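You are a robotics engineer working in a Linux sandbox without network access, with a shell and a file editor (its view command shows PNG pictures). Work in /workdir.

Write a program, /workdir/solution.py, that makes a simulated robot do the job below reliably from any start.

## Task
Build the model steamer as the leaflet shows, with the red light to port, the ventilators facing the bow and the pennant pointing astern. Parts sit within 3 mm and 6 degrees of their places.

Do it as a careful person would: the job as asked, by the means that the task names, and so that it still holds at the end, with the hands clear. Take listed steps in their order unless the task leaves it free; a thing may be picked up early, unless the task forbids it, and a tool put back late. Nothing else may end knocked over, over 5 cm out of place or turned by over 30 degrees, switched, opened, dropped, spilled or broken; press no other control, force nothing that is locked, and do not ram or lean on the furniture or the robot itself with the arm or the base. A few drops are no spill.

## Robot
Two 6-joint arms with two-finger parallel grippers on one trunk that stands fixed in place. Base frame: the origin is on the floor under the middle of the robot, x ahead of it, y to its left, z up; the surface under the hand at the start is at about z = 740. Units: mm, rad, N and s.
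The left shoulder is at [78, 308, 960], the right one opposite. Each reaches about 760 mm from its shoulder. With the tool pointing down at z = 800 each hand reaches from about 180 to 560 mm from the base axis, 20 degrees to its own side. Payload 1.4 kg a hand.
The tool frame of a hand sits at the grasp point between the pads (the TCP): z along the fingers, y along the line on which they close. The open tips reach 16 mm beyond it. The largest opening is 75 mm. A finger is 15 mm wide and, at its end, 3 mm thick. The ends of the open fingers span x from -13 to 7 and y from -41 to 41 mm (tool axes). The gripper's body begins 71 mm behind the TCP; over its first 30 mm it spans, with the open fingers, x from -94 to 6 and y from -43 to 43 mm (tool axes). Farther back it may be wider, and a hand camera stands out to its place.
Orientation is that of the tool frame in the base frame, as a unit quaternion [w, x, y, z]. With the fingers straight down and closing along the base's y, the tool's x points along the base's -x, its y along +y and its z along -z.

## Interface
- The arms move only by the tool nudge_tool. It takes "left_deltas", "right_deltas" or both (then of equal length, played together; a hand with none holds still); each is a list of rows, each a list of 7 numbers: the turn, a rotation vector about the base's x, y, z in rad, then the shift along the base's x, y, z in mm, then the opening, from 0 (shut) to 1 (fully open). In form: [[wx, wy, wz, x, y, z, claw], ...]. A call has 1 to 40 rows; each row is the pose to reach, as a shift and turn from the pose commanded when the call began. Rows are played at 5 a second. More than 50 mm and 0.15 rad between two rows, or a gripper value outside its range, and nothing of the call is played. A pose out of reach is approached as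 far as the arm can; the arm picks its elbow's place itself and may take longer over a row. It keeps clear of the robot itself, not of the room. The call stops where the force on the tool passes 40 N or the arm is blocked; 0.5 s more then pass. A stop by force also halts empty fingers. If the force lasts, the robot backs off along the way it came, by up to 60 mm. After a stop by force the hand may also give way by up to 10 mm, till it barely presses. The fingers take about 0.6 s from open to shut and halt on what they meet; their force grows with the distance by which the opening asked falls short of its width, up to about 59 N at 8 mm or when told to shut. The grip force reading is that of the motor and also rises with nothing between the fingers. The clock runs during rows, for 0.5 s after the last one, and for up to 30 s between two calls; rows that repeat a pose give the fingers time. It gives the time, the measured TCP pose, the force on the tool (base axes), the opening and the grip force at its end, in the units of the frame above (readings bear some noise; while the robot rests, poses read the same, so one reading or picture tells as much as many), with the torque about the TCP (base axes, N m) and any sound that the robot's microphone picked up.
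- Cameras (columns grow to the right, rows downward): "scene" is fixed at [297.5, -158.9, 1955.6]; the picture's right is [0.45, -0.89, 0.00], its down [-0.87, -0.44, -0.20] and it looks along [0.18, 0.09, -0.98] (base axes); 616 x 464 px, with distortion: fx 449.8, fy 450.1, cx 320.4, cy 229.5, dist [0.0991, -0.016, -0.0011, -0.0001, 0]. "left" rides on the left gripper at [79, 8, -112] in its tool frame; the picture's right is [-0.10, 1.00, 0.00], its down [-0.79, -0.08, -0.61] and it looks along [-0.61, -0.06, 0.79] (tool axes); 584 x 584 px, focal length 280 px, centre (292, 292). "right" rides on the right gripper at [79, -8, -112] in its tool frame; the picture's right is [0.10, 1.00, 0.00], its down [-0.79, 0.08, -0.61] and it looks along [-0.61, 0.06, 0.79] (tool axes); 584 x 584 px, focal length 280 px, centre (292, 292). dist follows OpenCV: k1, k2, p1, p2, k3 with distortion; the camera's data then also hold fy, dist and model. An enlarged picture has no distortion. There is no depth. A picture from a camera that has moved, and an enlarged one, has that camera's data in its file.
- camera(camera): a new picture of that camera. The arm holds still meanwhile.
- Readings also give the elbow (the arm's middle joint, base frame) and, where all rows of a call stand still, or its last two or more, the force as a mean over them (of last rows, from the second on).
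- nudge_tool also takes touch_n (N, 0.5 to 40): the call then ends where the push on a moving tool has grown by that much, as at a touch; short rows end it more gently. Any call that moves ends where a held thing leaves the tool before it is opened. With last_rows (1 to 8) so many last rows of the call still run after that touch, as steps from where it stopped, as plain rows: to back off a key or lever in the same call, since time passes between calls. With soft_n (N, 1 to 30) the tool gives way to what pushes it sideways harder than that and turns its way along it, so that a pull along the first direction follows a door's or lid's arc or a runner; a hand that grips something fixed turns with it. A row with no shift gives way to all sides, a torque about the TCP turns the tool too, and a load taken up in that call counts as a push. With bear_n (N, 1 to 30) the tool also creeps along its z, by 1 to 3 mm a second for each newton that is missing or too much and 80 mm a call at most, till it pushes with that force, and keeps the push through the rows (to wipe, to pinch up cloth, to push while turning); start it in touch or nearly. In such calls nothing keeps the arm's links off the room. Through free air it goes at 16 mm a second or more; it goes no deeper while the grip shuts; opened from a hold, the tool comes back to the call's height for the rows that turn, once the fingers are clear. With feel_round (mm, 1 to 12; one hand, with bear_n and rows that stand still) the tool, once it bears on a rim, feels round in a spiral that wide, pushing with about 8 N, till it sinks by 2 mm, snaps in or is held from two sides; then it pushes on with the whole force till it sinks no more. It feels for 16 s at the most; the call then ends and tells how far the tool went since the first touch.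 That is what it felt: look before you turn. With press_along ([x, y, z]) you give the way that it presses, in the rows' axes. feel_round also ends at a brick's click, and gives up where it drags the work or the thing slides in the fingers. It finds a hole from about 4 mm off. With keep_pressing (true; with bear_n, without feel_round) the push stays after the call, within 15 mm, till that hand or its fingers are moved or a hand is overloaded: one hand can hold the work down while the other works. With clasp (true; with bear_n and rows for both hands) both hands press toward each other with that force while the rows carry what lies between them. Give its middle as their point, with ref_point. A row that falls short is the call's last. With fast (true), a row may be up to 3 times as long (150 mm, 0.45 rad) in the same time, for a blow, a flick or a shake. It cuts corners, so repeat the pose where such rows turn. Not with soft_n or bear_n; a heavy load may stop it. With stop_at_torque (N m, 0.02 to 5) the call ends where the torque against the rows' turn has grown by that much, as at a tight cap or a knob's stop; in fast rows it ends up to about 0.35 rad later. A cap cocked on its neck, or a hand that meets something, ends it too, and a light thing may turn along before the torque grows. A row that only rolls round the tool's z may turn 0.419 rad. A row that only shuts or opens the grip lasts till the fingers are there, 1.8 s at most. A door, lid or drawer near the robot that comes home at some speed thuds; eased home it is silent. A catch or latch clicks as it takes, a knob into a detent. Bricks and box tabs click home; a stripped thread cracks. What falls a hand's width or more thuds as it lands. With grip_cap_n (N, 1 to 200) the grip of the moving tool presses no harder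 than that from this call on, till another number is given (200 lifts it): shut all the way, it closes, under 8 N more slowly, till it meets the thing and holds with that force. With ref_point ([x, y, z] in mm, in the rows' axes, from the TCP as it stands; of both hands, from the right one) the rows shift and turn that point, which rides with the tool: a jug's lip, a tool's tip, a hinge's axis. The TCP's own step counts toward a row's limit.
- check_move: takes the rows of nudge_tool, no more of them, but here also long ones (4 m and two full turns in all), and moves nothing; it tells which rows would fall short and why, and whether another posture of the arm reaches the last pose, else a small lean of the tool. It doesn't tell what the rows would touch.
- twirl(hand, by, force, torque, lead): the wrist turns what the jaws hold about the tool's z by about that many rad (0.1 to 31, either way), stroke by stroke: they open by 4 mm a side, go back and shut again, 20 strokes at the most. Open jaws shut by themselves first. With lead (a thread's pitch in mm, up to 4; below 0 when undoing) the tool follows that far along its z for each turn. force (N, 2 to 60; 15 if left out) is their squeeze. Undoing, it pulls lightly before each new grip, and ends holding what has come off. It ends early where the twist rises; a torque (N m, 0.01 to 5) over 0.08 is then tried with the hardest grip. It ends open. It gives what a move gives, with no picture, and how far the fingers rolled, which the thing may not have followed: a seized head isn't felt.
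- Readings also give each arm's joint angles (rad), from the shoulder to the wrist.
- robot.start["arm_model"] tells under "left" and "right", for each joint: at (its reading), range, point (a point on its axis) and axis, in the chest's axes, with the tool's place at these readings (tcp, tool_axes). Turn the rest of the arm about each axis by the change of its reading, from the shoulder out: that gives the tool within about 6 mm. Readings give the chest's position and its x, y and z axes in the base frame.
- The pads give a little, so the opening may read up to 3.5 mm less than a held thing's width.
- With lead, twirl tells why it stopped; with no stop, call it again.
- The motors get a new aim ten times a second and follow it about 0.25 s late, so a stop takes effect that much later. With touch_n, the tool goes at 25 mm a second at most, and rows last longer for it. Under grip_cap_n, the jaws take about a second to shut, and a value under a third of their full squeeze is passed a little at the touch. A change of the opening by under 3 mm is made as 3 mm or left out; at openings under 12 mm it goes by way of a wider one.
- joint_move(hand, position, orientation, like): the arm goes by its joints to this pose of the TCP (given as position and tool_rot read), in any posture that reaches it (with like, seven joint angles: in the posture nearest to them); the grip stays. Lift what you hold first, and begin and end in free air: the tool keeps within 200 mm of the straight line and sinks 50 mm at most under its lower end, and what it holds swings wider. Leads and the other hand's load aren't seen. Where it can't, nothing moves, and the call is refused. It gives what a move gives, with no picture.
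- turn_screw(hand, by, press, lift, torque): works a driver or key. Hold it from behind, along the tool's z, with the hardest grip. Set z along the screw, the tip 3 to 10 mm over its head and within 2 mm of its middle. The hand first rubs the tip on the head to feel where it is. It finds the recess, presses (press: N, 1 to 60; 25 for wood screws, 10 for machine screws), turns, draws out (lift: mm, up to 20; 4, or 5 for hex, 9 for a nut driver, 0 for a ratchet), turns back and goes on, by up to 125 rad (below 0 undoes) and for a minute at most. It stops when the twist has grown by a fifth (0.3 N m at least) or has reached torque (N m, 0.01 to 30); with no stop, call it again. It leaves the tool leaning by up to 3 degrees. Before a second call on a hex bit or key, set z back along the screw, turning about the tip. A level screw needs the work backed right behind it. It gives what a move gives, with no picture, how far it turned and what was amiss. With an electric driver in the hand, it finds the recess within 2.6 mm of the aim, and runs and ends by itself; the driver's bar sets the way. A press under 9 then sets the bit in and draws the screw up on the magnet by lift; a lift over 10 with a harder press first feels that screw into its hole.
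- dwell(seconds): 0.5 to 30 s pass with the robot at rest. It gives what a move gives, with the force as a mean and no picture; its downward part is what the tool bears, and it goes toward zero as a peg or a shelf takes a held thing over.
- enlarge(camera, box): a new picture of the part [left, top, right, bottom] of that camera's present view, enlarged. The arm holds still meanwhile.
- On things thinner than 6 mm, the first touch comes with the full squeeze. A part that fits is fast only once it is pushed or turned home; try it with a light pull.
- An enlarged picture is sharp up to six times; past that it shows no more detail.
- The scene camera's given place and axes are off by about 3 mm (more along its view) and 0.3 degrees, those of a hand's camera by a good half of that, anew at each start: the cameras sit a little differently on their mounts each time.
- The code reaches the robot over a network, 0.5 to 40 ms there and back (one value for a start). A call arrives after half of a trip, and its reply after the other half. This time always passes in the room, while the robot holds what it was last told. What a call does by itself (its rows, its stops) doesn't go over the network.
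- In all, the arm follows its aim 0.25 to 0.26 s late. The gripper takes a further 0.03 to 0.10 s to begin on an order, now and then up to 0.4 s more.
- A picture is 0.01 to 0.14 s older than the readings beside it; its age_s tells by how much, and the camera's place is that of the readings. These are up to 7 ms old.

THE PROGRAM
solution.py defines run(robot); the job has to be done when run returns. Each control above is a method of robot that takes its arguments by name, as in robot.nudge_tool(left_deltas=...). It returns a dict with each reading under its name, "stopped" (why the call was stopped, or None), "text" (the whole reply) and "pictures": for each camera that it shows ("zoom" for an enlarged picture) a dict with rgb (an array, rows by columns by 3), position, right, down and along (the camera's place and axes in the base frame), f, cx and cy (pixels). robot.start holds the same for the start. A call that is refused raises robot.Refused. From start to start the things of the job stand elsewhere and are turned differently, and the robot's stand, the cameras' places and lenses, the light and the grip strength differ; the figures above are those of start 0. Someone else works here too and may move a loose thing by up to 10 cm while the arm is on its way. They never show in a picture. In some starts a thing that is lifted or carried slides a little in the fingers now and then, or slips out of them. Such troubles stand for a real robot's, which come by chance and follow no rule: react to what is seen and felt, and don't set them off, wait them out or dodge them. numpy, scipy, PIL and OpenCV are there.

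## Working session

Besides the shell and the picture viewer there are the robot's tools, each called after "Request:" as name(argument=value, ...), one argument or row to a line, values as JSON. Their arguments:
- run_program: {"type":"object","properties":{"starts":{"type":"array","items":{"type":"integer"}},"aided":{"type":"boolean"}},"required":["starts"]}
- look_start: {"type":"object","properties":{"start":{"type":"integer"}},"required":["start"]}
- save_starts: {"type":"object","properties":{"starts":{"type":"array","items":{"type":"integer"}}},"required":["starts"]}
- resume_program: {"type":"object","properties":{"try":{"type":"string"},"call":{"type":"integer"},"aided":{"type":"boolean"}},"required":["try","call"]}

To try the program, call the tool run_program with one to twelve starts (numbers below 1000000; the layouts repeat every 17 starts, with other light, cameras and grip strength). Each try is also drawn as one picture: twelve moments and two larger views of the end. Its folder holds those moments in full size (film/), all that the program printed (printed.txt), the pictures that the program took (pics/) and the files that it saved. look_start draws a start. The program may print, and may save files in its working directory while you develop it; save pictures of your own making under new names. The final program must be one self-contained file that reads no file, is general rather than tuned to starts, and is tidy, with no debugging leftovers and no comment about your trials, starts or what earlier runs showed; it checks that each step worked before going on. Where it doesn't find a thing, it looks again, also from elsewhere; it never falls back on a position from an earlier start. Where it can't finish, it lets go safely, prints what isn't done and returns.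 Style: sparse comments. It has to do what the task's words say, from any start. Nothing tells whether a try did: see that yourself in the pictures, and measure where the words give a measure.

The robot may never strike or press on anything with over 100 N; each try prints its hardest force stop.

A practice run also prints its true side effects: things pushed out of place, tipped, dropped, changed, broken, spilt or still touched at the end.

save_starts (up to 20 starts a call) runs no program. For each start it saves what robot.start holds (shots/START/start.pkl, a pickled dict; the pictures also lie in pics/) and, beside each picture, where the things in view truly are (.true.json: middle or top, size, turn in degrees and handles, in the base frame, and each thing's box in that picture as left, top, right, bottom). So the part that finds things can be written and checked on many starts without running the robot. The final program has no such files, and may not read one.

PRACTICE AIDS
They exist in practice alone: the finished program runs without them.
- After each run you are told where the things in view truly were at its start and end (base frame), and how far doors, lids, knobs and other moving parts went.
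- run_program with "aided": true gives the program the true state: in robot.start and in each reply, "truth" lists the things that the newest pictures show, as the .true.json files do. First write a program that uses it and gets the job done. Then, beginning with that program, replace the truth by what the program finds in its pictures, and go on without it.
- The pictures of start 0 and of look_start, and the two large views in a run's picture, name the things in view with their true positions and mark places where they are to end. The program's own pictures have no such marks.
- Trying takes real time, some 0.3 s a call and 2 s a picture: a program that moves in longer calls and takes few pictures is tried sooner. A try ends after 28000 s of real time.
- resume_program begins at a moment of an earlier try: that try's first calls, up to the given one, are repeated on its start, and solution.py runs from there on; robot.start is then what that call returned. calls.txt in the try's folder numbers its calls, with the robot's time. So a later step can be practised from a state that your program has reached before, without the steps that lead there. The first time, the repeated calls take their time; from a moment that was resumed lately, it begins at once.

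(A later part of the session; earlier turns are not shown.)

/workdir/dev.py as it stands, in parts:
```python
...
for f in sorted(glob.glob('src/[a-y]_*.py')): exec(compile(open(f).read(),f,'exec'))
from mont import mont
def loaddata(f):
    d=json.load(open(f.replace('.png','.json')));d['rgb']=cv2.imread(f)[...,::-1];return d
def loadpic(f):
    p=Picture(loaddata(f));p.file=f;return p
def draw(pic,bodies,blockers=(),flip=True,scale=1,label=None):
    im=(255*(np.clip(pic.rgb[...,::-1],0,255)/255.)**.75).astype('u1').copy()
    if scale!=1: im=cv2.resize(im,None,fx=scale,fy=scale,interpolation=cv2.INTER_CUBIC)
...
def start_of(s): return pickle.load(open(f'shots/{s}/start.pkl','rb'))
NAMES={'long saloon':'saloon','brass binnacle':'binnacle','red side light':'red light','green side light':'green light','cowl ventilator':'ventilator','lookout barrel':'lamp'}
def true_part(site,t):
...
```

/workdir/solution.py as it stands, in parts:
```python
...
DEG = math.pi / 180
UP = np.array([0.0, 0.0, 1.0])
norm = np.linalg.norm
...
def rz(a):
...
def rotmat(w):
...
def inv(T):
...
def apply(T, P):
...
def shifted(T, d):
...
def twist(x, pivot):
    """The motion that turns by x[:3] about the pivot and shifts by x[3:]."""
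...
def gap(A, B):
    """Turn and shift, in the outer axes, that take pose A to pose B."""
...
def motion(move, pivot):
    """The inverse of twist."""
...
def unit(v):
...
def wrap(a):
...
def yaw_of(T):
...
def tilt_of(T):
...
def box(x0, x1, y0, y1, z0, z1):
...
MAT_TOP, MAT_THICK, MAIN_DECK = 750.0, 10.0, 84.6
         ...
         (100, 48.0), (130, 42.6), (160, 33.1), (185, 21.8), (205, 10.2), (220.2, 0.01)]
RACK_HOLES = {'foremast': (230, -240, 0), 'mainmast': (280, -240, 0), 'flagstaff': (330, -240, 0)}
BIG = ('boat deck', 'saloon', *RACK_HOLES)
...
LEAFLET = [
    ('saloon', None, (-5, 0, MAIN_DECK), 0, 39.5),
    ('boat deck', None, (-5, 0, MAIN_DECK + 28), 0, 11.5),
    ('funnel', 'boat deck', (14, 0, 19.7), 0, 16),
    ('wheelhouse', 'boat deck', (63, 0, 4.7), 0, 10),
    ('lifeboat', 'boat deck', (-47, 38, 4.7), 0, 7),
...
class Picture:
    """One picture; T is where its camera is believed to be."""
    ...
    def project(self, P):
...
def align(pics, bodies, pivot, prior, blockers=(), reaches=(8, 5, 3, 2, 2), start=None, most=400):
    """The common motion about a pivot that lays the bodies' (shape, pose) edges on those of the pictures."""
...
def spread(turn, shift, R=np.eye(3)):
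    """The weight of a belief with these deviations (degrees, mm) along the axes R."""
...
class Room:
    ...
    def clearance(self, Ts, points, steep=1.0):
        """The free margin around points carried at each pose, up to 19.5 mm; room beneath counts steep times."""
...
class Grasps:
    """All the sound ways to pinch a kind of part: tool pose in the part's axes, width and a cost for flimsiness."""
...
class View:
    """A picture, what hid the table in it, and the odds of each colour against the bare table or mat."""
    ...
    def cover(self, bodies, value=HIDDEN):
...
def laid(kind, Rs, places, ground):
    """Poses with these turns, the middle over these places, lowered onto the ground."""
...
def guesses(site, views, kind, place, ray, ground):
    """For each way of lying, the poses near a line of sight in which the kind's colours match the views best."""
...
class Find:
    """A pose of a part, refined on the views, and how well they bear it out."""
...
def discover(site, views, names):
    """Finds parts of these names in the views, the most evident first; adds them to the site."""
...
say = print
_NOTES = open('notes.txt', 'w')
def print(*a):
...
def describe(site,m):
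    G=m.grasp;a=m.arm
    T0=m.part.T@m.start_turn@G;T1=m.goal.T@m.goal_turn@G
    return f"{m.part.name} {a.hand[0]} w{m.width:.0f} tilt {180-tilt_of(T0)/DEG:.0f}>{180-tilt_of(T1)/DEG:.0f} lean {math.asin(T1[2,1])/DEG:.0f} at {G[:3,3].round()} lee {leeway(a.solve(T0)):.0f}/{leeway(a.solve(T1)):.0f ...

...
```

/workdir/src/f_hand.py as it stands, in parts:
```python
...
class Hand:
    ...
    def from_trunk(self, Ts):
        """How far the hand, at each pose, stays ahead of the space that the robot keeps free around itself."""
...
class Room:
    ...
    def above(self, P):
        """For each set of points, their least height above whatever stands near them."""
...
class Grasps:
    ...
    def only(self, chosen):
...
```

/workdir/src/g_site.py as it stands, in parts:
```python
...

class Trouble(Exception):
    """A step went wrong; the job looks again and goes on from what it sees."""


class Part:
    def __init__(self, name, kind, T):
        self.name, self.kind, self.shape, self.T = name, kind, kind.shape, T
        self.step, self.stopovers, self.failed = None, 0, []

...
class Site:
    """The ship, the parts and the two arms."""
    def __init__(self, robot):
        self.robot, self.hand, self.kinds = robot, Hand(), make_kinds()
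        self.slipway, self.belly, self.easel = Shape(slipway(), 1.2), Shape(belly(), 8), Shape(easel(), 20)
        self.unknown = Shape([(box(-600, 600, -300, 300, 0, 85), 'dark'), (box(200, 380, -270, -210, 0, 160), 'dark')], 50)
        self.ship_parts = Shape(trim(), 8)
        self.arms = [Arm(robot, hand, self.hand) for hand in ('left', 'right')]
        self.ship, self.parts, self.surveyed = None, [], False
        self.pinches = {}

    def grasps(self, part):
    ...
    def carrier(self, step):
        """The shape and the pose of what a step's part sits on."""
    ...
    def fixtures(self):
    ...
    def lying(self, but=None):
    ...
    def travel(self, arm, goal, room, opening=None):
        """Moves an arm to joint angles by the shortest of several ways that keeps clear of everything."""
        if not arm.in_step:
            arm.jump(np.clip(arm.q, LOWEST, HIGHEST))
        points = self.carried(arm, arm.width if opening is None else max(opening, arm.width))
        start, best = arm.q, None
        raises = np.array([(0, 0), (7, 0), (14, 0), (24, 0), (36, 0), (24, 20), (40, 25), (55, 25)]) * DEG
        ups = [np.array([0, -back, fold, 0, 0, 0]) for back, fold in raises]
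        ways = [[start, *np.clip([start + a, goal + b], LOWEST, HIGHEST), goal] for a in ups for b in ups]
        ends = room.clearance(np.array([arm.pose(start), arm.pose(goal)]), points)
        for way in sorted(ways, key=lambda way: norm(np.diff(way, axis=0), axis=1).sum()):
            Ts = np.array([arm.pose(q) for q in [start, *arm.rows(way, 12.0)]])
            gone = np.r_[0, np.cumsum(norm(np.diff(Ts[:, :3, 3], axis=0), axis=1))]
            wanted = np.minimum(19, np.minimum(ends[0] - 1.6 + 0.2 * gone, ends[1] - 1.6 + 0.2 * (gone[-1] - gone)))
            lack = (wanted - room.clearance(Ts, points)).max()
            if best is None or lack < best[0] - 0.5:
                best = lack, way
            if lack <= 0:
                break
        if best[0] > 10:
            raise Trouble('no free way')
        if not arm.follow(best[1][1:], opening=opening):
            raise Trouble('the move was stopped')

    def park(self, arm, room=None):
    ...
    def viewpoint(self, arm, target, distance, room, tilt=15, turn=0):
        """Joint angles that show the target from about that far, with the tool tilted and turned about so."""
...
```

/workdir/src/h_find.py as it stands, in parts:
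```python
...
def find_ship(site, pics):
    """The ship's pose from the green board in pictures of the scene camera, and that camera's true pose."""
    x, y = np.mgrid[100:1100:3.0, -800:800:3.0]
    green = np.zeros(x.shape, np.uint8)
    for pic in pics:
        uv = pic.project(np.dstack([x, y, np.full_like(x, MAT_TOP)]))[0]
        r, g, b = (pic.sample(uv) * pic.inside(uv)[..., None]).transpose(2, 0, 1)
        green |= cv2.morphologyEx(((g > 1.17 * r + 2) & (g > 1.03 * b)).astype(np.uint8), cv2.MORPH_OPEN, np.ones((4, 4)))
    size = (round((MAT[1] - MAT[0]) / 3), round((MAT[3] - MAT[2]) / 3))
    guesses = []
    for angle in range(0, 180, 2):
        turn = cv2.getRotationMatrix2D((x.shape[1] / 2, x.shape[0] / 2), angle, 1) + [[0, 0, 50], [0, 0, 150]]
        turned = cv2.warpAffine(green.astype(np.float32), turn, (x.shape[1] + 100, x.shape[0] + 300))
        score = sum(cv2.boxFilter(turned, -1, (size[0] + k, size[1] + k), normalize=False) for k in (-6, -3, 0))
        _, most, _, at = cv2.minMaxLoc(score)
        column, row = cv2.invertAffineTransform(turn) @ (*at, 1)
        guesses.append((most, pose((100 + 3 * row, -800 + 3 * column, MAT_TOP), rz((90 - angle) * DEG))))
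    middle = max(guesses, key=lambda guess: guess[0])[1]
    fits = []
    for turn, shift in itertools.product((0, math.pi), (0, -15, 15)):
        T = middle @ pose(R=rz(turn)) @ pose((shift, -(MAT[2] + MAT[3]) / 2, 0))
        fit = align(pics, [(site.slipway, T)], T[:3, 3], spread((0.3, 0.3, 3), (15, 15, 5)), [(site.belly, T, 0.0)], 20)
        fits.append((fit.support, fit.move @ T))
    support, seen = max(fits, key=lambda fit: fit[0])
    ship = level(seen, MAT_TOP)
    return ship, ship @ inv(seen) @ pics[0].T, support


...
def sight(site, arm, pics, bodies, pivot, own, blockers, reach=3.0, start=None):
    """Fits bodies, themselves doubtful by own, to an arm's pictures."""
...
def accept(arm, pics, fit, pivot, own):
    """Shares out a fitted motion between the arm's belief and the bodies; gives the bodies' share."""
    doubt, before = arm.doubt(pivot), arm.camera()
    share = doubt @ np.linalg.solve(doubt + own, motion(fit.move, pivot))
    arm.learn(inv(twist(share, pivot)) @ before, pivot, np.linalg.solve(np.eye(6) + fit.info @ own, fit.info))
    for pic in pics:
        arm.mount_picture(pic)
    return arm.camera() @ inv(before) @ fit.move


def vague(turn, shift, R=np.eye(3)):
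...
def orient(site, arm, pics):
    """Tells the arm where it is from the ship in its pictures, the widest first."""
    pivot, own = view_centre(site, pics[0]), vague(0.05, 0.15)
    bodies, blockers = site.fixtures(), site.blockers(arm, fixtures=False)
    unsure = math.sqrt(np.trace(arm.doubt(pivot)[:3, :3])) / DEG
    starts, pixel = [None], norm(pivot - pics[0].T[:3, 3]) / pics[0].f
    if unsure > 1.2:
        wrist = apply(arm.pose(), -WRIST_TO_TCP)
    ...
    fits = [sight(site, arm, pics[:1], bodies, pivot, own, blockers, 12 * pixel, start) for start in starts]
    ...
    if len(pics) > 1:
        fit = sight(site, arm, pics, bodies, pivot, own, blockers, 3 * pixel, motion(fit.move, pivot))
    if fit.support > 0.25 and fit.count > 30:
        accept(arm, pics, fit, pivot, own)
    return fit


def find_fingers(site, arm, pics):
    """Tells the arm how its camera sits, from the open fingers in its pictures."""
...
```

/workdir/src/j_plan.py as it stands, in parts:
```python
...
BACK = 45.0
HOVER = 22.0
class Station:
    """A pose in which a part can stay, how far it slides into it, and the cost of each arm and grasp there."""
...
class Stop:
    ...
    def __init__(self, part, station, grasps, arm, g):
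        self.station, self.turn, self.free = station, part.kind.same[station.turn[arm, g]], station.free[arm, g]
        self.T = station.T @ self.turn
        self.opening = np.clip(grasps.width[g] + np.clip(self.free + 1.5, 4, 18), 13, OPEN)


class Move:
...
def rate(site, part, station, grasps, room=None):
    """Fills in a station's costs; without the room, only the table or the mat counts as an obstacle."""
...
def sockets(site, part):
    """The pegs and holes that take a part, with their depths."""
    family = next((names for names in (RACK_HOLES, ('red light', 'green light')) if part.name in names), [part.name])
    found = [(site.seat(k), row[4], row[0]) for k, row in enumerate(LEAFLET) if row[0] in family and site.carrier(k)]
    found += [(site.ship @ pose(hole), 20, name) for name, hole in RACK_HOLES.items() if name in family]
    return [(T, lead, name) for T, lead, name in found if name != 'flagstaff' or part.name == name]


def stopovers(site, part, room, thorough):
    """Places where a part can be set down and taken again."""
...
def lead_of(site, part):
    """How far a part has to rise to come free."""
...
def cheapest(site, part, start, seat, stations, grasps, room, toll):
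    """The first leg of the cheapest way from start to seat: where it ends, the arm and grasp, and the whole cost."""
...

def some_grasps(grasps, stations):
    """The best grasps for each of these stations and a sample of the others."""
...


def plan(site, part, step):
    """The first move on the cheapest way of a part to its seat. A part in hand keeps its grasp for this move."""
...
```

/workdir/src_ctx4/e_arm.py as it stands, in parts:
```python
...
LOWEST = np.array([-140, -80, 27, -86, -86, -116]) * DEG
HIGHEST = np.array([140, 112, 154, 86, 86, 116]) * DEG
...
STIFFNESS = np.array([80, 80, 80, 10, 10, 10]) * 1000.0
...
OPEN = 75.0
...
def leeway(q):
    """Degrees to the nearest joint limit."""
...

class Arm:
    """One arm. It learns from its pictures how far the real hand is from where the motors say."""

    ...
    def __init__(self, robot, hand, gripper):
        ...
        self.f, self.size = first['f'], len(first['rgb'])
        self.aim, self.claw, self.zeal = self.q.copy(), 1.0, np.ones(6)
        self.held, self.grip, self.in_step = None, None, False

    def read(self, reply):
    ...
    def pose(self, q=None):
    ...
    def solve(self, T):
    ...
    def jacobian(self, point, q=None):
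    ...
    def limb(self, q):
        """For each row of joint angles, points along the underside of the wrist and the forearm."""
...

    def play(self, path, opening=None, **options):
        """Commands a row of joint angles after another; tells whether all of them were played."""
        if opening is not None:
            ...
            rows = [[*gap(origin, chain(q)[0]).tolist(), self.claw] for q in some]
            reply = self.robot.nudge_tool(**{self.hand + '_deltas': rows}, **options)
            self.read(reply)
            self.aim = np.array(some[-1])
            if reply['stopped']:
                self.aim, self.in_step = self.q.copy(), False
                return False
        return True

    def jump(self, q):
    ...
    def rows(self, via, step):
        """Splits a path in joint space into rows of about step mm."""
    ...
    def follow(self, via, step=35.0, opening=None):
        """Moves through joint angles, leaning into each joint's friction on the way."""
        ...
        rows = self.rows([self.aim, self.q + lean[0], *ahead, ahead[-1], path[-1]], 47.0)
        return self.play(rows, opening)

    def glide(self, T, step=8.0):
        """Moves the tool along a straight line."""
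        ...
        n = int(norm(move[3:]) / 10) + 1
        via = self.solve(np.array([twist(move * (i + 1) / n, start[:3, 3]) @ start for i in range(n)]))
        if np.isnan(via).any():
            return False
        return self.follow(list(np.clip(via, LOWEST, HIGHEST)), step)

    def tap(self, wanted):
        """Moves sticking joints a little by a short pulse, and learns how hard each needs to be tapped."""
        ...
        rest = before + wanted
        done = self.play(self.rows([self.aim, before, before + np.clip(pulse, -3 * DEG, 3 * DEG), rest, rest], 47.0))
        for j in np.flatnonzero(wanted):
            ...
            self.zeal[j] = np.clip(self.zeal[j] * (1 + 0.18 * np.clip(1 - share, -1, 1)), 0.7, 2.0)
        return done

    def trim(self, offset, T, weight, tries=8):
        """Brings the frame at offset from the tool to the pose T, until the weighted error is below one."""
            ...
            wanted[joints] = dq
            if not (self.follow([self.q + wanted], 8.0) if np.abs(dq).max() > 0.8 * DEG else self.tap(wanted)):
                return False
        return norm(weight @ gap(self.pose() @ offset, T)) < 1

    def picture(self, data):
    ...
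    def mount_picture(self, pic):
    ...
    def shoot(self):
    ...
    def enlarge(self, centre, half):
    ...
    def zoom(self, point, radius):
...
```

```bash
cd /workdir && python3 - <<'E'
def sub(f,a,b,n=1):
    s=open(f).read(); assert a in s,(f,a); open(f,'w').write(s.replace(a,b) if n==0 else s.replace(a,b,n))
f='src/j_plan.py'
s=open(f).read()
s=s[:s.index('def plan(site')]+'''def departure(site, part, room):
    """The grasps for a part and its present station; for a part in hand, that grasp is the only one there."""
    grasps, start = site.grasps(part), Station(part.T, lead_of(site, part))
    for k, arm in enumerate(site.arms):
        if arm.held is part:
            own = in_hand(arm)
            grasps = Grasps(own + list(zip(grasps.T, grasps.width, grasps.cost)))
            size = (2, len(grasps.cost))
            start.cost, start.turn, start.free = np.full(size, np.inf), np.zeros(size, int), np.zeros(size)
            start.cost[k, :len(own)] = 0
            return grasps, start
    rate(site, part, start, grasps, room)
    return grasps, start


def in_hand(arm):
    """The present grasp, also as if the part could be set down a little askew."""
    G = inv(arm.grip)
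    across = unit(G[:3, 1] * (1, 1, 0))
    most = 3 if arm.held.kind.pegs_apart else 6
    return [(pose(R=rotmat((a * across + b * np.cross(UP, across)) * DEG)) @ G, arm.width + 1, 0.15 * (a * a + b * b))
            for a in range(-most, most + 1, 3) for b in range(-most, most + 1, 3) if a * a + b * b < 1.3 * most ** 2]


def narrowed(grasps, stations):
    """The best grasps for each of these stations and a sample of the others; the stations keep only those."""
    rng = np.random.default_rng(0)
    keep = [rng.permutation(len(grasps.cost))[:150]]
    for row in (row for station in stations for row in station.cost + grasps.cost):
        good = np.argsort(row)[:np.isfinite(row).sum()]
        keep += [good[:15], rng.permutation(good[:400])[:45], rng.permutation(good)[:30]]
    keep = np.unique(np.concatenate(keep))
    for station in stations:
        station.cost, station.turn, station.free = (a[:, keep] for a in (station.cost, station.turn, station.free))
    return grasps.only(keep)


def plan(site, part, step):
    """The first move on the cheapest way of a part to its seat."""
    room, seat = site.room(but=part, step=step), Station(site.seat(step), LEAFLET[step][4], step=step)
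    grasps, start = departure(site, part, room)
    rate(site, part, seat, grasps, room)
    toll, least = 4 + 3 * part.stopovers, sum((s.cost + grasps.cost).min() for s in (start, seat))
    if np.isinf(least):
        return None
    best = cheapest(site, part, start, seat, [], grasps, room, toll)
    if best is None or best[2] > least + toll + 1:
        grasps = narrowed(grasps, [start, seat])
        for thorough in (False, True):
            stations = stopovers(site, part, room, thorough)
            for station in stations:
                rate(site, part, station, grasps)
            best = cheapest(site, part, start, seat, stations, grasps, room, toll) or best
            if best and best[2] < least + 2 * toll + 6:
                break
    return best and Move(site, part, grasps, *best[1], start, best[0], best[2])


def plan_aside(site, part, away_from=None):
    """A move of a part to a free spot."""
    room = site.room(but=part)
    grasps, start = departure(site, part, room)
    grasps = narrowed(grasps, [start])
    stations = [station for station in stopovers(site, part, room, part.T[2, 2] < 0.75) if station.T[2, 3] < MAT_TOP + 70
                and (away_from is None or norm(station.T[:3, 3] - away_from) > 110 + part.shape.radius)]
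    for station in stations:
        rate(site, part, station, grasps)
    for _ in range(60 if stations else 0):
        totals = np.array([start.cost + station.cost + grasps.cost + station.toll for station in stations])
        k, *index = np.unravel_index(totals.argmin(), totals.shape)
        if stations[k].exact and np.isfinite(totals.min()):
            return Move(site, part, grasps, *index, start, stations[k], totals.min())
        rate(site, part, stations[k], grasps, room)
    return None


def revised(site, move):
    """The move for the part as it really sits in the hand, down to the seat if there is room; None if it is too hard now."""
    part, old, k = move.part, move.goal.station, site.arms.index(move.arm)
    room, grasps, options = site.room(but=part, step=old.step), Grasps(in_hand(move.arm)), []
    for drop in {0.0, old.drop}:
        station = Station(old.T, old.lead, old.toll, old.step)
        station.drop, station.after = drop, old.after
        rate(site, part, station, grasps, room)
        costs = station.cost[k] + grasps.cost
        options.append(Move(site, part, grasps, k, costs.argmin(), station, station, costs.min() + 0.8 * bool(drop)))
    best = min(options, key=lambda option: option.cost)
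    best.goal.cost = move.goal.cost
    return best if best.cost < move.goal.cost + 7 else None
'''
a,b=s.index('def some_grasps'),s.index('def departure')
s=s[:a]+s[b:]
open(f,'w').write(s)
sub(f,"        self.T = station.T @ self.turn\n","        self.T, self.cost = station.T @ self.turn, station.cost[arm, g]\n")

f='src/e_arm.py'
sub(f,'''class Arm:''','''class Trouble(Exception):
    """A step went wrong; the job looks again and goes on from what it sees."""


class Arm:''')
sub(f,"self.held, self.grip, self.in_step = None, None, False","self.held, self.grip, self.first_grip, self.in_step = None, None, None, False")
sub(f,'''"""Commands a row of joint angles after another; tells whether all of them were played."""''','''"""Commands a row of joint angles after another."""''')
sub(f,"def play(self, path, opening=None, **options):","def play(self, path, opening=None):")
sub(f,"rows}, **options)","rows})")
sub(f,"""            if reply['stopped']:
                self.aim, self.in_step = self.q.copy(), False
                return False
        return True
""","""            if reply['stopped'] or np.abs(self.q - self.aim).max() > 10 * DEG:
                self.aim, self.in_step = self.q.copy(), False
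                raise Trouble(f"the arm stopped short: {reply['stopped']}")
            if self.held and self.width < 2.5:
                raise Trouble('the part has left the fingers')
""")
sub(f,"        return self.play(rows, opening)\n","        self.play(rows, opening)\n")
sub(f,"""        via = self.solve(np.array([twist(move * (i + 1) / n, start[:3, 3]) @ start for i in range(n)]))
        if np.isnan(via).any():
            return False
        return self.follow(list(np.clip(via, LOWEST, HIGHEST)), step)
""","""        via = self.solve(np.array([twist(move * (i + 1) / n, start[:3, 3]) @ start for i in range(n)]))
        via = list(itertools.takewhile(lambda q: leeway(q) > -4, via))
        if not via:
            raise Trouble('out of reach')
        self.follow(via, step)
""")
sub(f,"        done = self.play(self.rows(","        self.play(self.rows(")
sub(f,"        return done\n","")
sub(f,"""            if not (self.follow([self.q + wanted], 8.0) if np.abs(dq).max() > 0.8 * DEG else self.tap(wanted)):
                return False
""","""            if np.abs(dq).max() > 0.8 * DEG:
                self.follow([self.q + wanted], 8.0)
            else:
                self.tap(wanted)
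""")
sub(f,"""    def tap(self, wanted):""","""    def sink(self, depth):
        \"\"\"Lowers the tool by the shoulder alone, so that the other joints stay where their friction holds them.\"\"\"
        self.follow([self.q - np.eye(6)[1] * depth / self.jacobian(self.pose()[:3, 3])[5, 1]], 1.5)

    def bear(self, T, force):
        \"\"\"Aims the tool at the pose T and presses down with about that force more, then eases off.\"\"\"
        q = self.solve(T)
        if np.isnan(q).any():
            return
        q -= self.jacobian(T[:3, 3], q)[5] * force / STIFFNESS
        self.play([*self.rows([self.aim, q], 4.0), q])
        self.play(self.rows([self.aim, self.q], 10.0))

    def tap(self, wanted):""")
f='src/g_site.py'
sub(f,'''class Trouble(Exception):
    """A step went wrong; the job looks again and goes on from what it sees."""


''','')
sub(f,"""        if not arm.in_step:
            arm.jump""","""        if np.isnan(goal).any():
            raise Trouble('out of reach')
        if not arm.in_step or np.abs(arm.q - arm.aim).max() > 2.5 * DEG:
            arm.jump""")
sub(f,"""            Ts = np.array([arm.pose(q) for q in [start, *arm.rows(way, 12.0)]])
""","""            qs = np.array([start, *arm.rows(way, 12.0)])
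            Ts = np.array([arm.pose(q) for q in qs])
""")
sub(f,"""            lack = (wanted - room.clearance(Ts, points)).max()
""","""            ahead, under = self.hand.from_trunk(Ts), room.above(arm.limb(qs))
            lack = max((wanted - room.clearance(Ts, points)).max(),
                       *[(min(0, a[0], a[-1]) - a.min()) / 4 for a in (ahead, under)])
""")
sub(f,"""        if not arm.follow(best[1][1:], opening=opening):
            raise Trouble('the move was stopped')
""","""        note('  travel lack', round(best[0], 1)) if best[0] > 2 else 0  #D
        arm.follow(best[1][1:], opening=opening)
""")
f='src/h_find.py'
sub(f,"""    if fit.support > 0.25 and fit.count > 30:
        accept(arm, pics, fit, pivot, own)
    return fit
""","""    x = motion(fit.move, pivot)
    surprise = x @ np.linalg.solve(arm.doubt(pivot) + own, x)
    good = fit.count > 40 and fit.support > (0.35 if surprise < 25 else 0.55)
    mark('orient', support=fit.support, count=fit.count, surprise=surprise, x=x, good=good)  #D
    note('  orient', round(fit.support, 2), fit.count, round(surprise), good) if surprise > 25 or not good and fit.count > 40 else 0  #D
    if good:
        accept(arm, pics, fit, pivot, own)
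    return good
""")
E
cat > src/k_act.py <<'E'


# ---------------------------------------------------------------- taking and setting a part


def look(site, arm, point, radius):
    pics = [arm.shoot(), arm.zoom(point, radius)]
    orient(site, arm, pics)
    return pics


def at_rest(kind, T, ground, within=10):
    """The nearest pose in which the part lies flat on the ground, if there is one."""
    ups = np.vstack([kind.same[:, :3, :3] @ rest[2, :3] for rest in kind.rests]) @ T[:3, :3].T
    up = ups[ups[:, 2].argmax()]
    if up[2] < math.cos(within * DEG):
        return None
    turn = rotmat(unit(np.cross(up, UP)) * math.acos(min(1.0, up[2])))
    flat = laid(kind, (turn @ T[:3, :3])[None], apply(T, kind.shape.centre)[:2], ground)[0]
    return flat if abs(apply(flat - T, kind.shape.centre)[2]) < 6 else None


def refit(site, arm, pics, part):
    """Finds a loose part afresh near where it was; if it is not there, it is struck off."""
    site.parts.remove(part)
    ground, view = site.room(surveyed=True), View(site, pics[1])
    middle, eye = part.middle(), view.pic.T[:3, 3]
    view.cover([(p.shape, p.T) for p in site.lying() if norm(p.middle() - eye) < norm(middle - eye) and p.step is None])
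    finds = [Find(site, [view], part.name, T) for T in [part.T, *guesses(site, [view], part.kind, middle, middle - eye, ground)]]
    finds[0].score *= 1.05
    best = max(finds, key=lambda find: (find.sure, find.score))
    mark('refit', name=part.name, finds=[(f.colour, f.support, f.score, f.sure) for f in finds if f.score > -1e9])  #D
    if not best.sure:
        note('  refit', [(round(f.colour, 2), round(f.support, 2), round(f.score)) for f in finds if f.score > -1e9][:4])  #D
        site.mislaid.append(middle)
        raise Trouble(f'the {part.name} is not where it was')
    T = min(best.T @ part.kind.same, key=lambda T: norm(T[:3, :3] - part.T[:3, :3]))
    tries = [(T, vague(4, 2), 0.0), (at_rest(part.kind, T, ground), vague((0.2, 0.2, 6), (3, 3, 0.2)), 0.06)]
    tries += [(pose(socket[:3, 3], rz(yaw_of(T))), vague((0.7, 0.7, 6), (0.5, 0.5, 0.2)), 0.08)
              for socket, _, _ in sockets(site, part) if norm((socket - T)[:3, 3]) < 6 and T[2, 2] > 0.9]
    middle, blockers = apply(T, part.shape.centre), site.blockers(arm)
    fits = [(sight(site, arm, pics, [(part.shape, T)], middle, own, blockers, 1.5), T, own, bonus)
            for T, own, bonus in tries if T is not None]
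    fit, T, own, _ = max(fits, key=lambda option: option[0].support + option[3])
    mark('refit2', name=part.name, fits=[(f[0].support, f[3]) for f in fits])  #D
    part.T = accept(arm, pics, tempered(fit, pics, middle, part.shape), middle, own) @ T
    site.parts.append(part)


def tempered(fit, pics, middle, shape):
    """Takes from a fit's weight what rests on the size of a small part in the picture."""
    ray = np.r_[0, 0, 0, middle - pics[0].T[:3, 3]] * 0.1 / np.sort(shape.high - shape.low)[1]
    fit.info = np.linalg.solve(np.eye(6) + fit.info @ np.outer(ray, ray), fit.info)
    return fit


def find_held(site, arm, pics):
    """Measures how the held part sits in the fingers, also after it has slid."""
    part, hand = arm.held, arm.pose()
    T, R, pivot = hand @ arm.first_grip, hand[:3, :3], apply(hand, (0, 0, 8))
    blockers, now = site.blockers(None), motion(hand @ arm.grip @ inv(T), pivot)

    def fitted(turn=0, shift=0, twirl=0, reach=2.0):
        start = now + np.r_[(R[:, 1] * turn + R[:, 2] * twirl) * DEG, shift * unit(UP - R[:, 1] * R[2, 1])]
        prior = spread((5 + abs(twirl), 20, 5 + abs(twirl)), (8, 0.7, 8), R)
        return align(pics, [(part.shape, T)], pivot, prior, blockers, reach, start, 250)

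    def merit(fit):
        return fit.support * fit.count ** 0.25
    fits = [fitted(), *[fitted(turn, shift) for turn, shift in ((0, -3), (0, -7), (0, 3), (-6, 0), (6, 0))]]
    if max(fit.support for fit in fits) < 0.55:
        fits += [fitted(turn, shift, 0, 3.0) for turn in (-45, -30, -18, -9, 0, 9, 18, 30, 45) for shift in (-12, -6, 0, 6)]
        fits += [fitted(turn, 0, twirl, 3.0) for turn in (-15, 0, 15) for twirl in (-35, -18, 18, 35)]
    fit = max(fits, key=lambda fit: merit(fit) * (1.02 if fit is fits[0] else 1))
    x = motion(fit.move, pivot)
    mark('held', name=part.name, support=fit.support, count=fit.count, x=np.r_[R.T @ x[:3] / DEG, R.T @ x[3:]], n=len(fits), first=fit is fits[0])  #D
    if fit.support < 0.33 or fit.count < 20:
        note('  held?', round(fit.support, 2), fit.count)  #D
        return False
    middle = apply(fit.move @ T, part.shape.centre)
    slid = 0.7 * norm(np.cross(x[3:], unit(middle - pics[0].T[:3, 3]))) + 4 * norm(x[:3])
    info = tempered(fit, pics, middle, part.shape).info
    prior = spread(np.hypot((1.5, 3, 1.5), norm(x[:3]) / DEG), (math.hypot(0.8, slid), 0.4, math.hypot(0.8, slid)), R)
    arm.grip = inv(hand) @ twist(np.linalg.solve(prior + info, info @ x), pivot) @ T
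    part.T = hand @ arm.grip
    return True


def tolerance(turn, shift, R=np.eye(3)):
    """Scales an error so that these degrees and mm along the axes R count as one."""
    return np.kron(np.eye(2), R.T) / np.r_[np.broadcast_to(turn, 3) * DEG, np.broadcast_to(shift, 3)][:, None]


def let_go(arm, opening):
    if arm.held:
        arm.held.T, arm.held = arm.pose() @ arm.grip, None
    arm.play([arm.aim], opening)
    arm.glide(arm.pose() @ pose((0, 0, -BACK)))


def pick(site, move):
    """Takes the part, unless a close look shows that it lies otherwise than planned."""
    arm, part = move.arm, move.part
    planned, rise = move.start.T @ move.grasp, move.start.station.lead
    site.travel(arm, arm.solve(planned @ pose((0, 0, -BACK))), site.room(), move.start.opening)
    refit(site, arm, look(site, arm, part.middle(), max(40, 1.15 * part.shape.radius)), part)
    truth(site, part, 'lying')  #D
    T = part.T @ move.start.turn @ move.grasp
    change, slack = gap(planned, T), np.clip(move.start.free / 2, 2.5, 6)
    if norm(change[:3]) > 1.5 * slack * DEG or norm(change[3:]) > slack or leeway(arm.solve(T)) < 0:
        note('  changed', change[:3] / DEG, change[3:])  #D
        return False
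    spare = (move.start.opening - move.width) / 2
    for back, within in ((24, (2, min(spare / 2, 2), 5)), (0, (1.2, min(spare / 1.5, 2), 1.2))):
        arm.glide(T @ pose((0, 0, -back)))
        arm.trim(np.eye(4), T @ pose((0, 0, -back)), tolerance(2, within, T[:3, :3]), 6)
    off = gap(np.eye(4), inv(T) @ arm.pose())
    if norm(off[3:]) > 5:
        part.failed.append(move.grasp)
        let_go(arm, None)
        raise Trouble(f'the fingers did not get round the {part.name}')
    arm.play([arm.aim], 0)
    mark('pick', name=part.name, off=np.r_[off[:3] / DEG, off[3:]], width=arm.width, expected=move.width)  #D
    if arm.width < max(2.5, 0.6 * move.width - 2) or arm.width > move.width + 5:
        part.failed.append(move.grasp)
        let_go(arm, move.start.opening)
        raise Trouble(f'the {part.name} is not between the fingers')
    off = gap(np.eye(4), inv(T) @ arm.pose()) * (0, 1, 0, 1, 0, 1)
    part.T = part.T @ move.start.turn
    arm.held, arm.grip = part, inv(move.grasp @ pose(off[3:], rotmat(off[:3])))
    arm.first_grip, before = arm.grip, arm.pose()
    arm.glide(shifted(before, UP * (rise + HOVER)))
    if not find_held(site, arm, [arm.shoot(), arm.zoom(apply(arm.pose() @ arm.grip, part.shape.centre), max(30, part.shape.radius))]):
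        part.failed.append(move.grasp)
        if rise < 5:
            arm.glide(before)
            let_go(arm, move.start.opening)
            raise Trouble(f'the {part.name} cannot be made out in the fingers')
    return True


def aim_at(site, arm, station, goal):
    """Looks at the held part and at what is to carry it; gives the part's goal as now seen."""
    part = arm.held
    foot = apply(arm.pose(), arm.grip[:3, 3])
    top = min(part.shape.high[2], 45)
    radius = max(38, norm(part.shape.high[:2]) + 12, (norm(foot - goal[:3, 3]) + top) / 2 + 8)
    pics = look(site, arm, (goal[:3, 3] + foot + top * UP) / 2, radius)
    if not find_held(site, arm, pics):
        raise Trouble(f'the {part.name} cannot be made out in the fingers')
    if not station.lead:
        return goal
    shape, T = site.carrier(station.step) if station.step is not None else (site.slipway, site.ship)
    own = vague(0.1, 0.2) if shape is site.slipway else vague((0.3, 0.3, 1), (0.5, 0.5, 0.25))
    fit = sight(site, arm, pics[1:], [(shape, T)], goal[:3, 3], own, [b for b in site.blockers(arm) if b[0] is not shape], 1.5)
    mark('carrier', name=part.name, support=fit.support, count=fit.count, x=motion(fit.move, goal[:3, 3]))  #D
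    return accept(arm, pics, fit, goal[:3, 3], own) @ goal if fit.support > 0.3 and fit.count > 20 else goal


def insert(site, move, planned):
    """Brings the held part onto its pegs or into its hole; where it rests on them, it lifts and tries beside."""
    arm, kind, station = move.arm, move.part.kind, move.goal.station
    lead, grip = station.lead, arm.grip
    spin = 20 if kind.round else 45 / kind.pegs_apart if kind.pegs_apart else 1.5

    def miss():
        return gap(goal, arm.pose() @ arm.grip)
    goal = planned
    for outward, across in ((0, 0), (0, 0), (1.5, 0), (-1.5, 0), (0, 1.3), (0, -1.3), (3, 0), (-3, 0)):
        arm.glide(shifted(goal, UP * (lead + 6)) @ inv(arm.grip))
        goal = aim_at(site, arm, station, planned)
        if norm(gap(grip, arm.grip)[:3]) > 6 * DEG or norm((arm.grip - grip)[:3, 3]) > 6:
            arm.glide(shifted(arm.pose(), UP * HOVER))
            return False
        ray = unit((goal - arm.camera())[:3, 3] * (1, 1, 0))
        slope = arm.jacobian(apply(arm.pose(), arm.grip[:3, 3]))[3:, 1]
        slope /= slope[2]
        within = tolerance((1.7, 1.7, spin), (0.65, 0.65, 2.5))
        within[3:5, 5] = -slope[:2] / 0.65
        aside = (outward - 0.3) * ray + across * np.cross(UP, ray)
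        n = site.robot.n  #D
        arm.trim(arm.grip, shifted(goal, UP * (lead - 1) + slope * 7 + aside), within, 12)
        e0 = miss()  #D
        arm.sink(miss()[5] - max(lead - 8, station.drop - 1.5))
        e1 = miss()  #D
        if miss()[5] > lead - 3:
            arm.bear(shifted(goal, UP * max(lead - 6, station.drop) + aside) @ inv(arm.grip), 2.5)
        e2 = miss()  #D
        if miss()[5] < lead - 2.2:
            if miss()[5] > station.drop + 3:
                arm.glide(shifted(goal, UP * station.drop) @ inv(arm.grip), 4.0)
            if miss()[5] > station.drop + 3:
                arm.bear(shifted(goal, UP * station.drop) @ inv(arm.grip), 3.0)
            e3 = miss()  #D
            goal = aim_at(site, arm, station, planned)
            note(f'  in n{site.robot.n - n} lead {lead} drop {station.drop} hover', (e0[3:] - slope * (e0[5] - lead + 1) * (1, 1, 0)).round(1), f'h {e1[5]:.1f} {e2[5]:.1f} {e3[5]:.1f} seen', (miss() / (DEG, DEG, DEG, 1, 1, 1)).round(1))  #D
            if miss()[5] < lead - 2.5 and norm(miss()[3:5]) < 4.5:
                return True
        else:  #D
            note(f'  BLOCKED n{site.robot.n - n} lead {lead} try {outward},{across} hover', (e0[3:] - slope * (e0[5] - lead + 1) * (1, 1, 0)).round(1), 'sunk', e1[3:].round(1), (e2 / (DEG, DEG, DEG, 1, 1, 1)).round(1))  #D
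            arm.zoom(goal[:3, 3] + lead * UP, 30); truth(site, move.part, 'blocked', arm)  #D
    arm.glide(shifted(goal, UP * (lead + HOVER)) @ inv(arm.grip))
    move.part.failed.append(inv(arm.grip))
    move.part.refused = True
    raise Trouble(f'the {move.part.name} does not go home')


def seated(site, arm, pics, part, step):
    """Measures a part on its seat; tells whether it is home and turned the right way."""
    seat = site.seat(step)
    T = min(seat @ part.kind.same, key=lambda T: norm(T[:3, :3] - part.T[:3, :3]))
    own = vague((1.5, 1.5, 1.5 if part.kind.pegs_apart else 8), (0.6, 0.6, 3))
    blockers, lead = site.blockers(arm, [part]), LEAFLET[step][4]
    starts = [np.zeros(6), *[np.r_[0, 0, 0, UP * h] for h in (3, min(6, lead), min(12, lead))]]
    starts += [np.r_[UP * a * DEG, 0, 0, 0] for a in (-30, -12, 12, 30) if len(part.kind.same) == 1 and not part.kind.pegs_apart]
    fits = [sight(site, arm, pics[1:], [(part.shape, T)], T[:3, 3], own, blockers, 1.5, start) for start in starts]
    fit = max(fits, key=lambda fit: fit.support * fit.count ** 0.25 * (1.06 if fit is fits[0] else 1))
    doubt = arm.doubt(T[:3, 3])
    off = own @ np.linalg.solve(doubt + own, motion(fit.move, T[:3, 3]))
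    home = fit.support > 0.3 and fit.count > 15 and off[5] < 1.8 and norm(off[:2]) < 4 * DEG and (part.kind.round or abs(off[2]) < 4 * DEG)
    note(f'  seated {part.name} {home} sup {fit.support:.2f} n {fit.count}', (off / (DEG, DEG, DEG, 1, 1, 1)).round(1))  #D
    part.T, part.step = (T, step) if home else (twist(off, T[:3, 3]) @ T if fit.support > 0.3 else part.T, None)
    return home


def place(site, move):
    """Carries the held part to the move's goal and leaves it there, unless it has slid and needs a new plan."""
    arm, part, station = move.arm, move.part, move.goal.station
    planned, grip = move.goal.T @ move.grasp @ arm.grip, arm.grip
    site.travel(arm, arm.solve(shifted(planned, UP * (station.lead + HOVER)) @ inv(arm.grip)), site.room())
    goal = aim_at(site, arm, station, planned)
    if norm(gap(grip, arm.grip)[:3]) > 3 * DEG or norm((arm.grip - grip)[:3, 3]) > 3:
        note('  slid', gap(grip, arm.grip) / (DEG, DEG, DEG, 1, 1, 1))  #D
        return False
    if station.lead:
        if not insert(site, move, planned):
            return False
    else:
        arm.glide(shifted(goal, UP * 5) @ inv(arm.grip))
        arm.trim(arm.grip, shifted(goal, UP * 5), tolerance((2, 2, 5), (3, 3, 2.5)), 4)
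        arm.sink(gap(goal, arm.pose() @ arm.grip)[5] + 2)
    let_go(arm, move.goal.opening)
    part.refused = False
    if station.step is None:
        part.stopovers += 1
        part.T = pose(station.after.T[:3, 3] + (part.T - goal)[:3, 3] * (1, 1, 0) * (not station.lead), (station.after.T @ move.goal.turn)[:3, :3])
    else:
        part.T = move.goal.T
        pics = look(site, arm, part.middle(), max(38, 1.1 * part.shape.radius))
        seated(site, arm, pics, part, station.step)
        truth(site, part, 'placed')  #D
    return True
E
cat > src/l_job.py <<'E'


# ---------------------------------------------------------------- the job


def scene_views(site):
    """Views of the fixed camera with both arms out of the way; the first call also finds the ship."""
    for arm in site.arms:
        site.park(arm)
    whole = Picture(site.robot.camera(camera='scene')['pictures']['scene'])
    if site.ship is None:
        ship, camera, support = find_ship(site, [whole])
        note('ship', ship[:3, 3], round(yaw_of(ship) / DEG, 1), round(support, 2))  #D
        if support < 0.2:
            raise Trouble('the hull is not in sight')
        site.ship, site.scene = ship, camera @ inv(whole.T)
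    whole.T, pics = site.scene @ whole.T, []
    for X in (-380, -20, 340):
        uv = whole.project(apply(site.ship, box(X - 200, X + 200, -300, 200, 0, 30)))[0]
        half = np.minimum(0.44 * (np.ptp(uv, axis=0) / whole.size).max(), 0.5) * whole.size
        centre = np.clip((uv.min(0) + uv.max(0)) / 2, half, whole.size - half)
        reply = site.robot.enlarge(camera='scene', box=[int(v) for v in (*(centre - half), *(centre + half))])
        pics.append(Picture(reply['pictures']['zoom']))
    fit = align(pics, [(shape, T) for shape, T in site.fixtures()], site.ship[:3, 3], spread(1, 8), [(site.belly, site.ship, 0.0)], 6)
    site.scene = inv(fit.move) @ site.scene if fit.support > 0.3 else site.scene
    for pic in pics:
        pic.T = site.scene @ pic.T
    return [View(site, pic) for pic in pics]


def hand_views(site, arm, place, distance, tilt, turn=0):
    """Views of a hand's camera over a place in the ship's axes."""
    room = site.room()
    try:
        goal = site.viewpoint(arm, apply(site.ship, place), distance, room, tilt, turn)
    except Trouble:
        return []
    site.travel(arm, goal, room, OPEN)
    pics = [arm.shoot(), *[arm.enlarge(np.array([u, 0.25]) * arm.size, arm.size / 4) for u in (0.27, 0.73)]]
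    if not arm.fingers_found:
        arm.fingers_found = find_fingers(site, arm, [pics[0], arm.zoom(arm.pose()[:3, 3], 52)])
        for pic in pics:
            arm.mount_picture(pic)
    orient(site, arm, pics)
    return [View(site, pic) for pic in pics]


def missing(site):
    names = [row[0] for row in LEAFLET]
    for part in site.parts:
        names.remove(part.name)
    return names


def survey(site, again):
    """Looks over the whole table and finds the loose parts anew."""
    views = scene_views(site)
    spots = [((-110, -170, 0), 380, 0, 0), ((-380, -190, 0), 380, 0, 0), ((-370, 60, 0), 380, 15, 0), ((-60, 0, 85), 300, 45, 25)]
    if again % 2:
        spots = [((-60, -210, 0), 300, 15, -30), ((-270, -220, 0), 300, 10, 30), ((-460, -150, 0), 300, 10, -30),
                 ((-330, 90, 0), 320, 30, -30), ((-480, 70, 0), 320, 25, 20), ((-110, 30, 85), 300, 20, 0)]
    for arm in site.arms:
        for (X, Y, Z), distance, tilt, turn in spots:
            views += hand_views(site, arm, (X * arm.side, Y, Z), distance, tilt, turn * arm.side)
        site.park(arm)
    if again:
        site.parts = [part for part in site.parts if part.step is not None]
    site.mislaid = []
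    discover(site, views, missing(site))
    site.surveyed = True
    note('survey: missing', missing(site)); survey_truth(site)  #D


def look_around(site, place):
    """Looks for missing parts near a place, from two sides."""
    X, Y, Z = apply(inv(site.ship), place)
    arm, views = site.arms[0 if place[1] > 0 else 1], []
    site.park(site.other(arm))
    for distance, tilt, turn in ((330, 10, 0), (280, 30, 35 * arm.side), (280, 30, -35 * arm.side)):
        views += hand_views(site, arm, (X, Y, min(max(Z - 20, 0), 85)), distance, tilt, turn)
        if not discover(site, views, missing(site)):
            break
    note('look_around: missing', missing(site))  #D


def search(site, name):
    """Looks for a part where things went missing, then everywhere."""
    if site.mislaid:
        look_around(site, site.mislaid.pop())
    elif site.surveys < 8:
        site.surveys += 1
        survey(site, site.surveys)
    else:
        raise Trouble(f'the {name} is not to be found')


def steady(site):
    """After a trouble: notes a part that has left the fingers, and draws an empty hand back."""
    for arm in site.arms:
        if arm.held:
            arm.read(site.robot.dwell(seconds=1.0))
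            if arm.width < 2.5:
                site.parts.remove(arm.held)
                site.mislaid.append(apply(arm.pose() @ arm.grip, arm.held.shape.centre))
                arm.held = None


def next_move(site, step):
    """The cheapest first move of a step, or one that clears the way for it."""
    parts = [arm.held for arm in site.arms if arm.held]
    if parts:
        part = parts[0]
        wanted = part.name == LEAFLET[step][0] and not part.refused
        return wanted and plan(site, part, step) or plan_aside(site, part)
    parts = [part for part in site.parts if part.name == LEAFLET[step][0] and part.step is None]
    moves = [move for move in (plan(site, part, step) for part in parts) if move]
    if moves:
        return min(moves, key=lambda move: move.cost)
    for part in parts:
        others = [p for p in site.parts if p.step is None and p is not part]
        for other in sorted(others, key=lambda p: norm(p.middle() - part.middle()) - p.shape.radius)[:3]:
            move = norm(other.middle() - part.middle()) < other.shape.radius + 110 and plan_aside(site, other, part.middle())
            if move:
                return move
    return next(filter(None, (plan_aside(site, part, part.middle()) for part in parts)), None)


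def do_step(site, step):
    """Tries until the step's part is seen on its seat."""
    name, move = LEAFLET[step][0], None
    for _ in range(24):
        if any(part.step == step for part in site.parts):
            return True
        try:
            holding = any(arm.held for arm in site.arms)
            if not holding and not any(part.name == name and part.step is None for part in site.parts):
                search(site, name)
                continue
            move = holding and move and not move.part.refused and revised(site, move) or next_move(site, step)
            if move is None:
                note('NO PLAN', name)  #D
                return False
            note('STEP', step, 'n', site.robot.n, 'hold' if holding else 'pick', describe(site, move))  #D
            site.park(site.other(move.arm))
            place(site, move) if holding else pick(site, move)
        except (Trouble, site.robot.Refused) as trouble:
            note('TROUBLE', site.robot.n, trouble)  #D
            steady(site)
    return False


def run(robot):
    site = Site(robot)
    survey(site, 0)
    for step in range(len(LEAFLET)):
        if site.carrier(step):
            do_step(site, step)
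    for arm in site.arms:
        site.park(arm)
    undone = [row[0] for step, row in enumerate(LEAFLET) if all(part.step != step for part in site.parts)]
    print('Not in place: ' + ', '.join(undone) if undone else 'The steamer is built.')
E
python3 - <<'E'
def sub(f,a,b,n=1):
    s=open(f).read(); assert a in s,(f,a); open(f,'w').write(s.replace(a,b) if n==0 else s.replace(a,b,n))
f='src/g_site.py'
sub(f,"self.step, self.stopovers, self.failed = None, 0, []","self.step, self.stopovers, self.failed, self.refused = None, 0, [], False")
sub(f,"        self.pinches = {}\n","""        self.scene, self.surveys, self.mislaid, self.pinches = None, 0, [], {}
        watch(self)  #D

    def other(self, arm):
        return self.arms[1 - self.arms.index(arm)]
""")
sub('src/e_arm.py',"self.aim, self.claw, self.zeal = self.q.copy(), 1.0, np.ones(6)","self.aim, self.claw, self.zeal, self.fingers_found = self.q.copy(), 1.0, np.ones(6), False")
sub('src/h_find.py',"""        arm.mount_picture(pic)
    return fit""","""        arm.mount_picture(pic)
    note('fingers', arm.hand, round(fit.support, 2), arm.error[arm.MOUNT][3:])  #D
    return fit.support > 0.3""")
E
cat > src/zdev.py <<'E'
import pickle, time, traceback
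np.set_printoptions(suppress=True, precision=2, linewidth=200)
LOG = []; SITE = []
_NOTES = open('notes.txt', 'w')
def note(*a):
    print(*a, file=_NOTES, flush=True)
def watch(site): SITE.append(site)
def snapshot():
    if not SITE: return None
    s = SITE[0]
    return dict(ship=s.ship, scene=s.scene, surveyed=s.surveyed, parts=[(p.name, p.T.copy(), p.step) for p in s.parts],
                arms=[dict(error=a.error.copy(), cov=a.cov.copy(), q=a.q.copy(), width=a.width, mount=a.mount, grip=a.grip, first_grip=a.first_grip,
                           held=s.parts.index(a.held) if a.held in s.parts else None) for a in s.arms])
class Logged:
    def __init__(s, robot):
        s._r = robot; s.start = robot.start; s.truth = {}; s.t = 0; s.n = 0; s.npic = 0; s.Refused = robot.Refused; s.all = []
        s.see(robot.start)
    def see(s, r):
        if 'truth' in r:
            s.truth = r['truth']
            if s.n < 60: s.all += [t for t in r['truth'] if not any(o['name'] == t['name'] and math.dist(o['centre'], t['centre']) < 8 for o in s.all)]
        s.t = r.get('t', s.t)
    def __getattr__(s, name):
        def call(**kw):
            snap = snapshot() if name in ('camera', 'enlarge') else None
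            r = getattr(s._r, name)(**kw)
            s.see(r); s.n += 1
            if r.get('pictures'): s.npic += 1
            LOG.append(dict(call=name, kw=kw, n=s.n, snap=snap, pics=list(r.get('pictures') or {}), r={k: v for k, v in r.items() if k not in ('pictures', 'text')}))
            if r.get('stopped'): note('   STOP', s.n, name, r['stopped'])
            if s.n > 4000: raise SystemError('too many calls')
            return r
        return call
def mark(tag, **kw):
    LOG.append(dict(call='mark', tag=tag, pics=[], at=SITE[0].robot.n, **kw))
NAMES={'long saloon':'saloon','brass binnacle':'binnacle','red side light':'red light','green side light':'green light','cowl ventilator':'ventilator','lookout barrel':'lamp'}
def true_ship(site):
    fm=[t for t in site.robot.all if t['name']=='foremast']
    return pose((fm[0]['centre'][0]+240,fm[0]['centre'][1]+230,750),rz(-math.pi/2)) if fm else None
def truth(site, part, tag, arm=None, pool=None):
    ts=[t for t in (pool or site.robot.truth or []) if NAMES.get(t['name'],t['name'])==part.name]
    S=true_ship(site)
    if not ts or S is None: return
    T=inv(site.ship)@(arm.pose()@arm.grip if arm else part.T);mid=apply(T,part.shape.centre)
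    t=min(ts,key=lambda t:norm(apply(inv(S),t['centre'])-mid));c=apply(inv(S),t['centre'])
    dy=0 if part.kind.round or t['tilt']>20 else wrap((t['yaw']*DEG+math.pi/2+math.pi*(part.name=='flagstaff')-yaw_of(T))*len(part.kind.same))/len(part.kind.same)/DEG
    mark('truth',name=part.name,what=tag,d=c-mid,dy=dy,tilt=t['tilt'])
    if tag=='blocked' or norm(c-mid)>(4 if tag=='survey' else 2) or abs(dy)>(8 if tag=='survey' else 3) or abs(t['tilt']-tilt_of(T)/DEG)>(8 if tag=='survey' else 3):
        note(f'   truth-belief {tag} {part.name}',(c-mid).round(1),f"dyaw {dy:.0f} tilt {t['tilt']}/{tilt_of(T)/DEG:.0f} at",c.round())
def survey_truth(site):
    if site.robot.n<70:
        for p in site.parts: truth(site,p,'survey',pool=site.robot.all)
def describe(site,m):
    G=m.grasp;a=m.arm;T0=m.start.T@G;T1=m.goal.T@G
    return f"{m.part.name} {a.hand[0]} w{m.width:.0f} t{180-tilt_of(T0)/DEG:.0f}>{180-tilt_of(T1)/DEG:.0f} ln{math.asin(T1[2,1])/DEG:.0f} lee{leeway(a.solve(T1)):.0f} fr{m.start.free:.0f}/{m.goal.free:.0f} c{m.cost:.0f}"+('' if m.goal.station.step is not None else f' ->{apply(inv(site.ship),m.goal.T[:3,3]).round()}t{tilt_of(m.goal.T)/DEG:.0f}')
_run = run
def run(robot):
    robot = Logged(robot); t0 = time.process_time()
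    try:
        (globals().get('main') or _run)(robot)
    except Exception:
        print(traceback.format_exc()[-700:]); note(traceback.format_exc())
    print('calls', robot.n, 'pics', robot.npic, 't', robot.t, 'cpu', round(time.process_time() - t0))
    pickle.dump(LOG, open('log.pkl', 'wb'))
E
cat > build.py <<'E'
import sys,glob
tail=sys.argv[1] if len(sys.argv)>1 else None
s=''.join(open(f).read() for f in sorted(glob.glob('src/[a-y]_*.py')))
if tail=='final': s=''.join(l for l in s.splitlines(True) if not l.rstrip().endswith('#D'))
else: s+='\n'+open('src/zdev.py').read()+'\n'+(open(tail).read() if tail else '')
compile(s,'solution.py','exec')
open('solution.py','w').write(s)
print(len(s.splitlines()),'lines')
E
python3 - <<'E'
s=open('/workdir/dev.py').read()
s=s.replace("from mont import mont\n","from mont import mont\nnote=print\ndef mark(*a,**k): pass\ndef watch(s): pass\ndef truth(*a,**k): pass\ndef survey_truth(s): pass\n")
s+='''
def restore(site,snap):
    site.ship,site.scene,site.surveyed=snap['ship'],snap['scene'],snap['surveyed'];site.parts=[];site.mislaid=[]
    for n,T,step in snap['parts']:
        p=Part(n,site.kinds[n],T.copy());p.step=step;site.parts.append(p)
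    for a,d in zip(site.arms,snap['arms']):
        for k,v in d.items(): setattr(a,k,v.copy() if hasattr(v,'copy') else v)
        a.held=None if d['held'] is None else site.parts[d['held']]
def moment(site,log,n):
    """state and pictures of the look that holds call n"""
    es=[e for e in log if e['call']!='mark'];i=next(k for k,e in enumerate(es) if e['n']==n)
    while not es[i]['pics']: i-=1
    while es[i]['call']=='enlarge' and es[i-1]['pics']: i-=1
    restore(site,es[i]['snap']);arm=site.arms[es[i]['kw']['camera']=='right'];fs=[es[i]['file']];i+=1
    while i<len(es) and es[i]['call']=='enlarge': fs.append(es[i]['file']);i+=1
    return arm,[arm.mount_picture(loadpic(f)) for f in fs]
'''
open('/workdir/dev.py','w').write(s)
E
python3 build.py
```

```text
2243 lines
```

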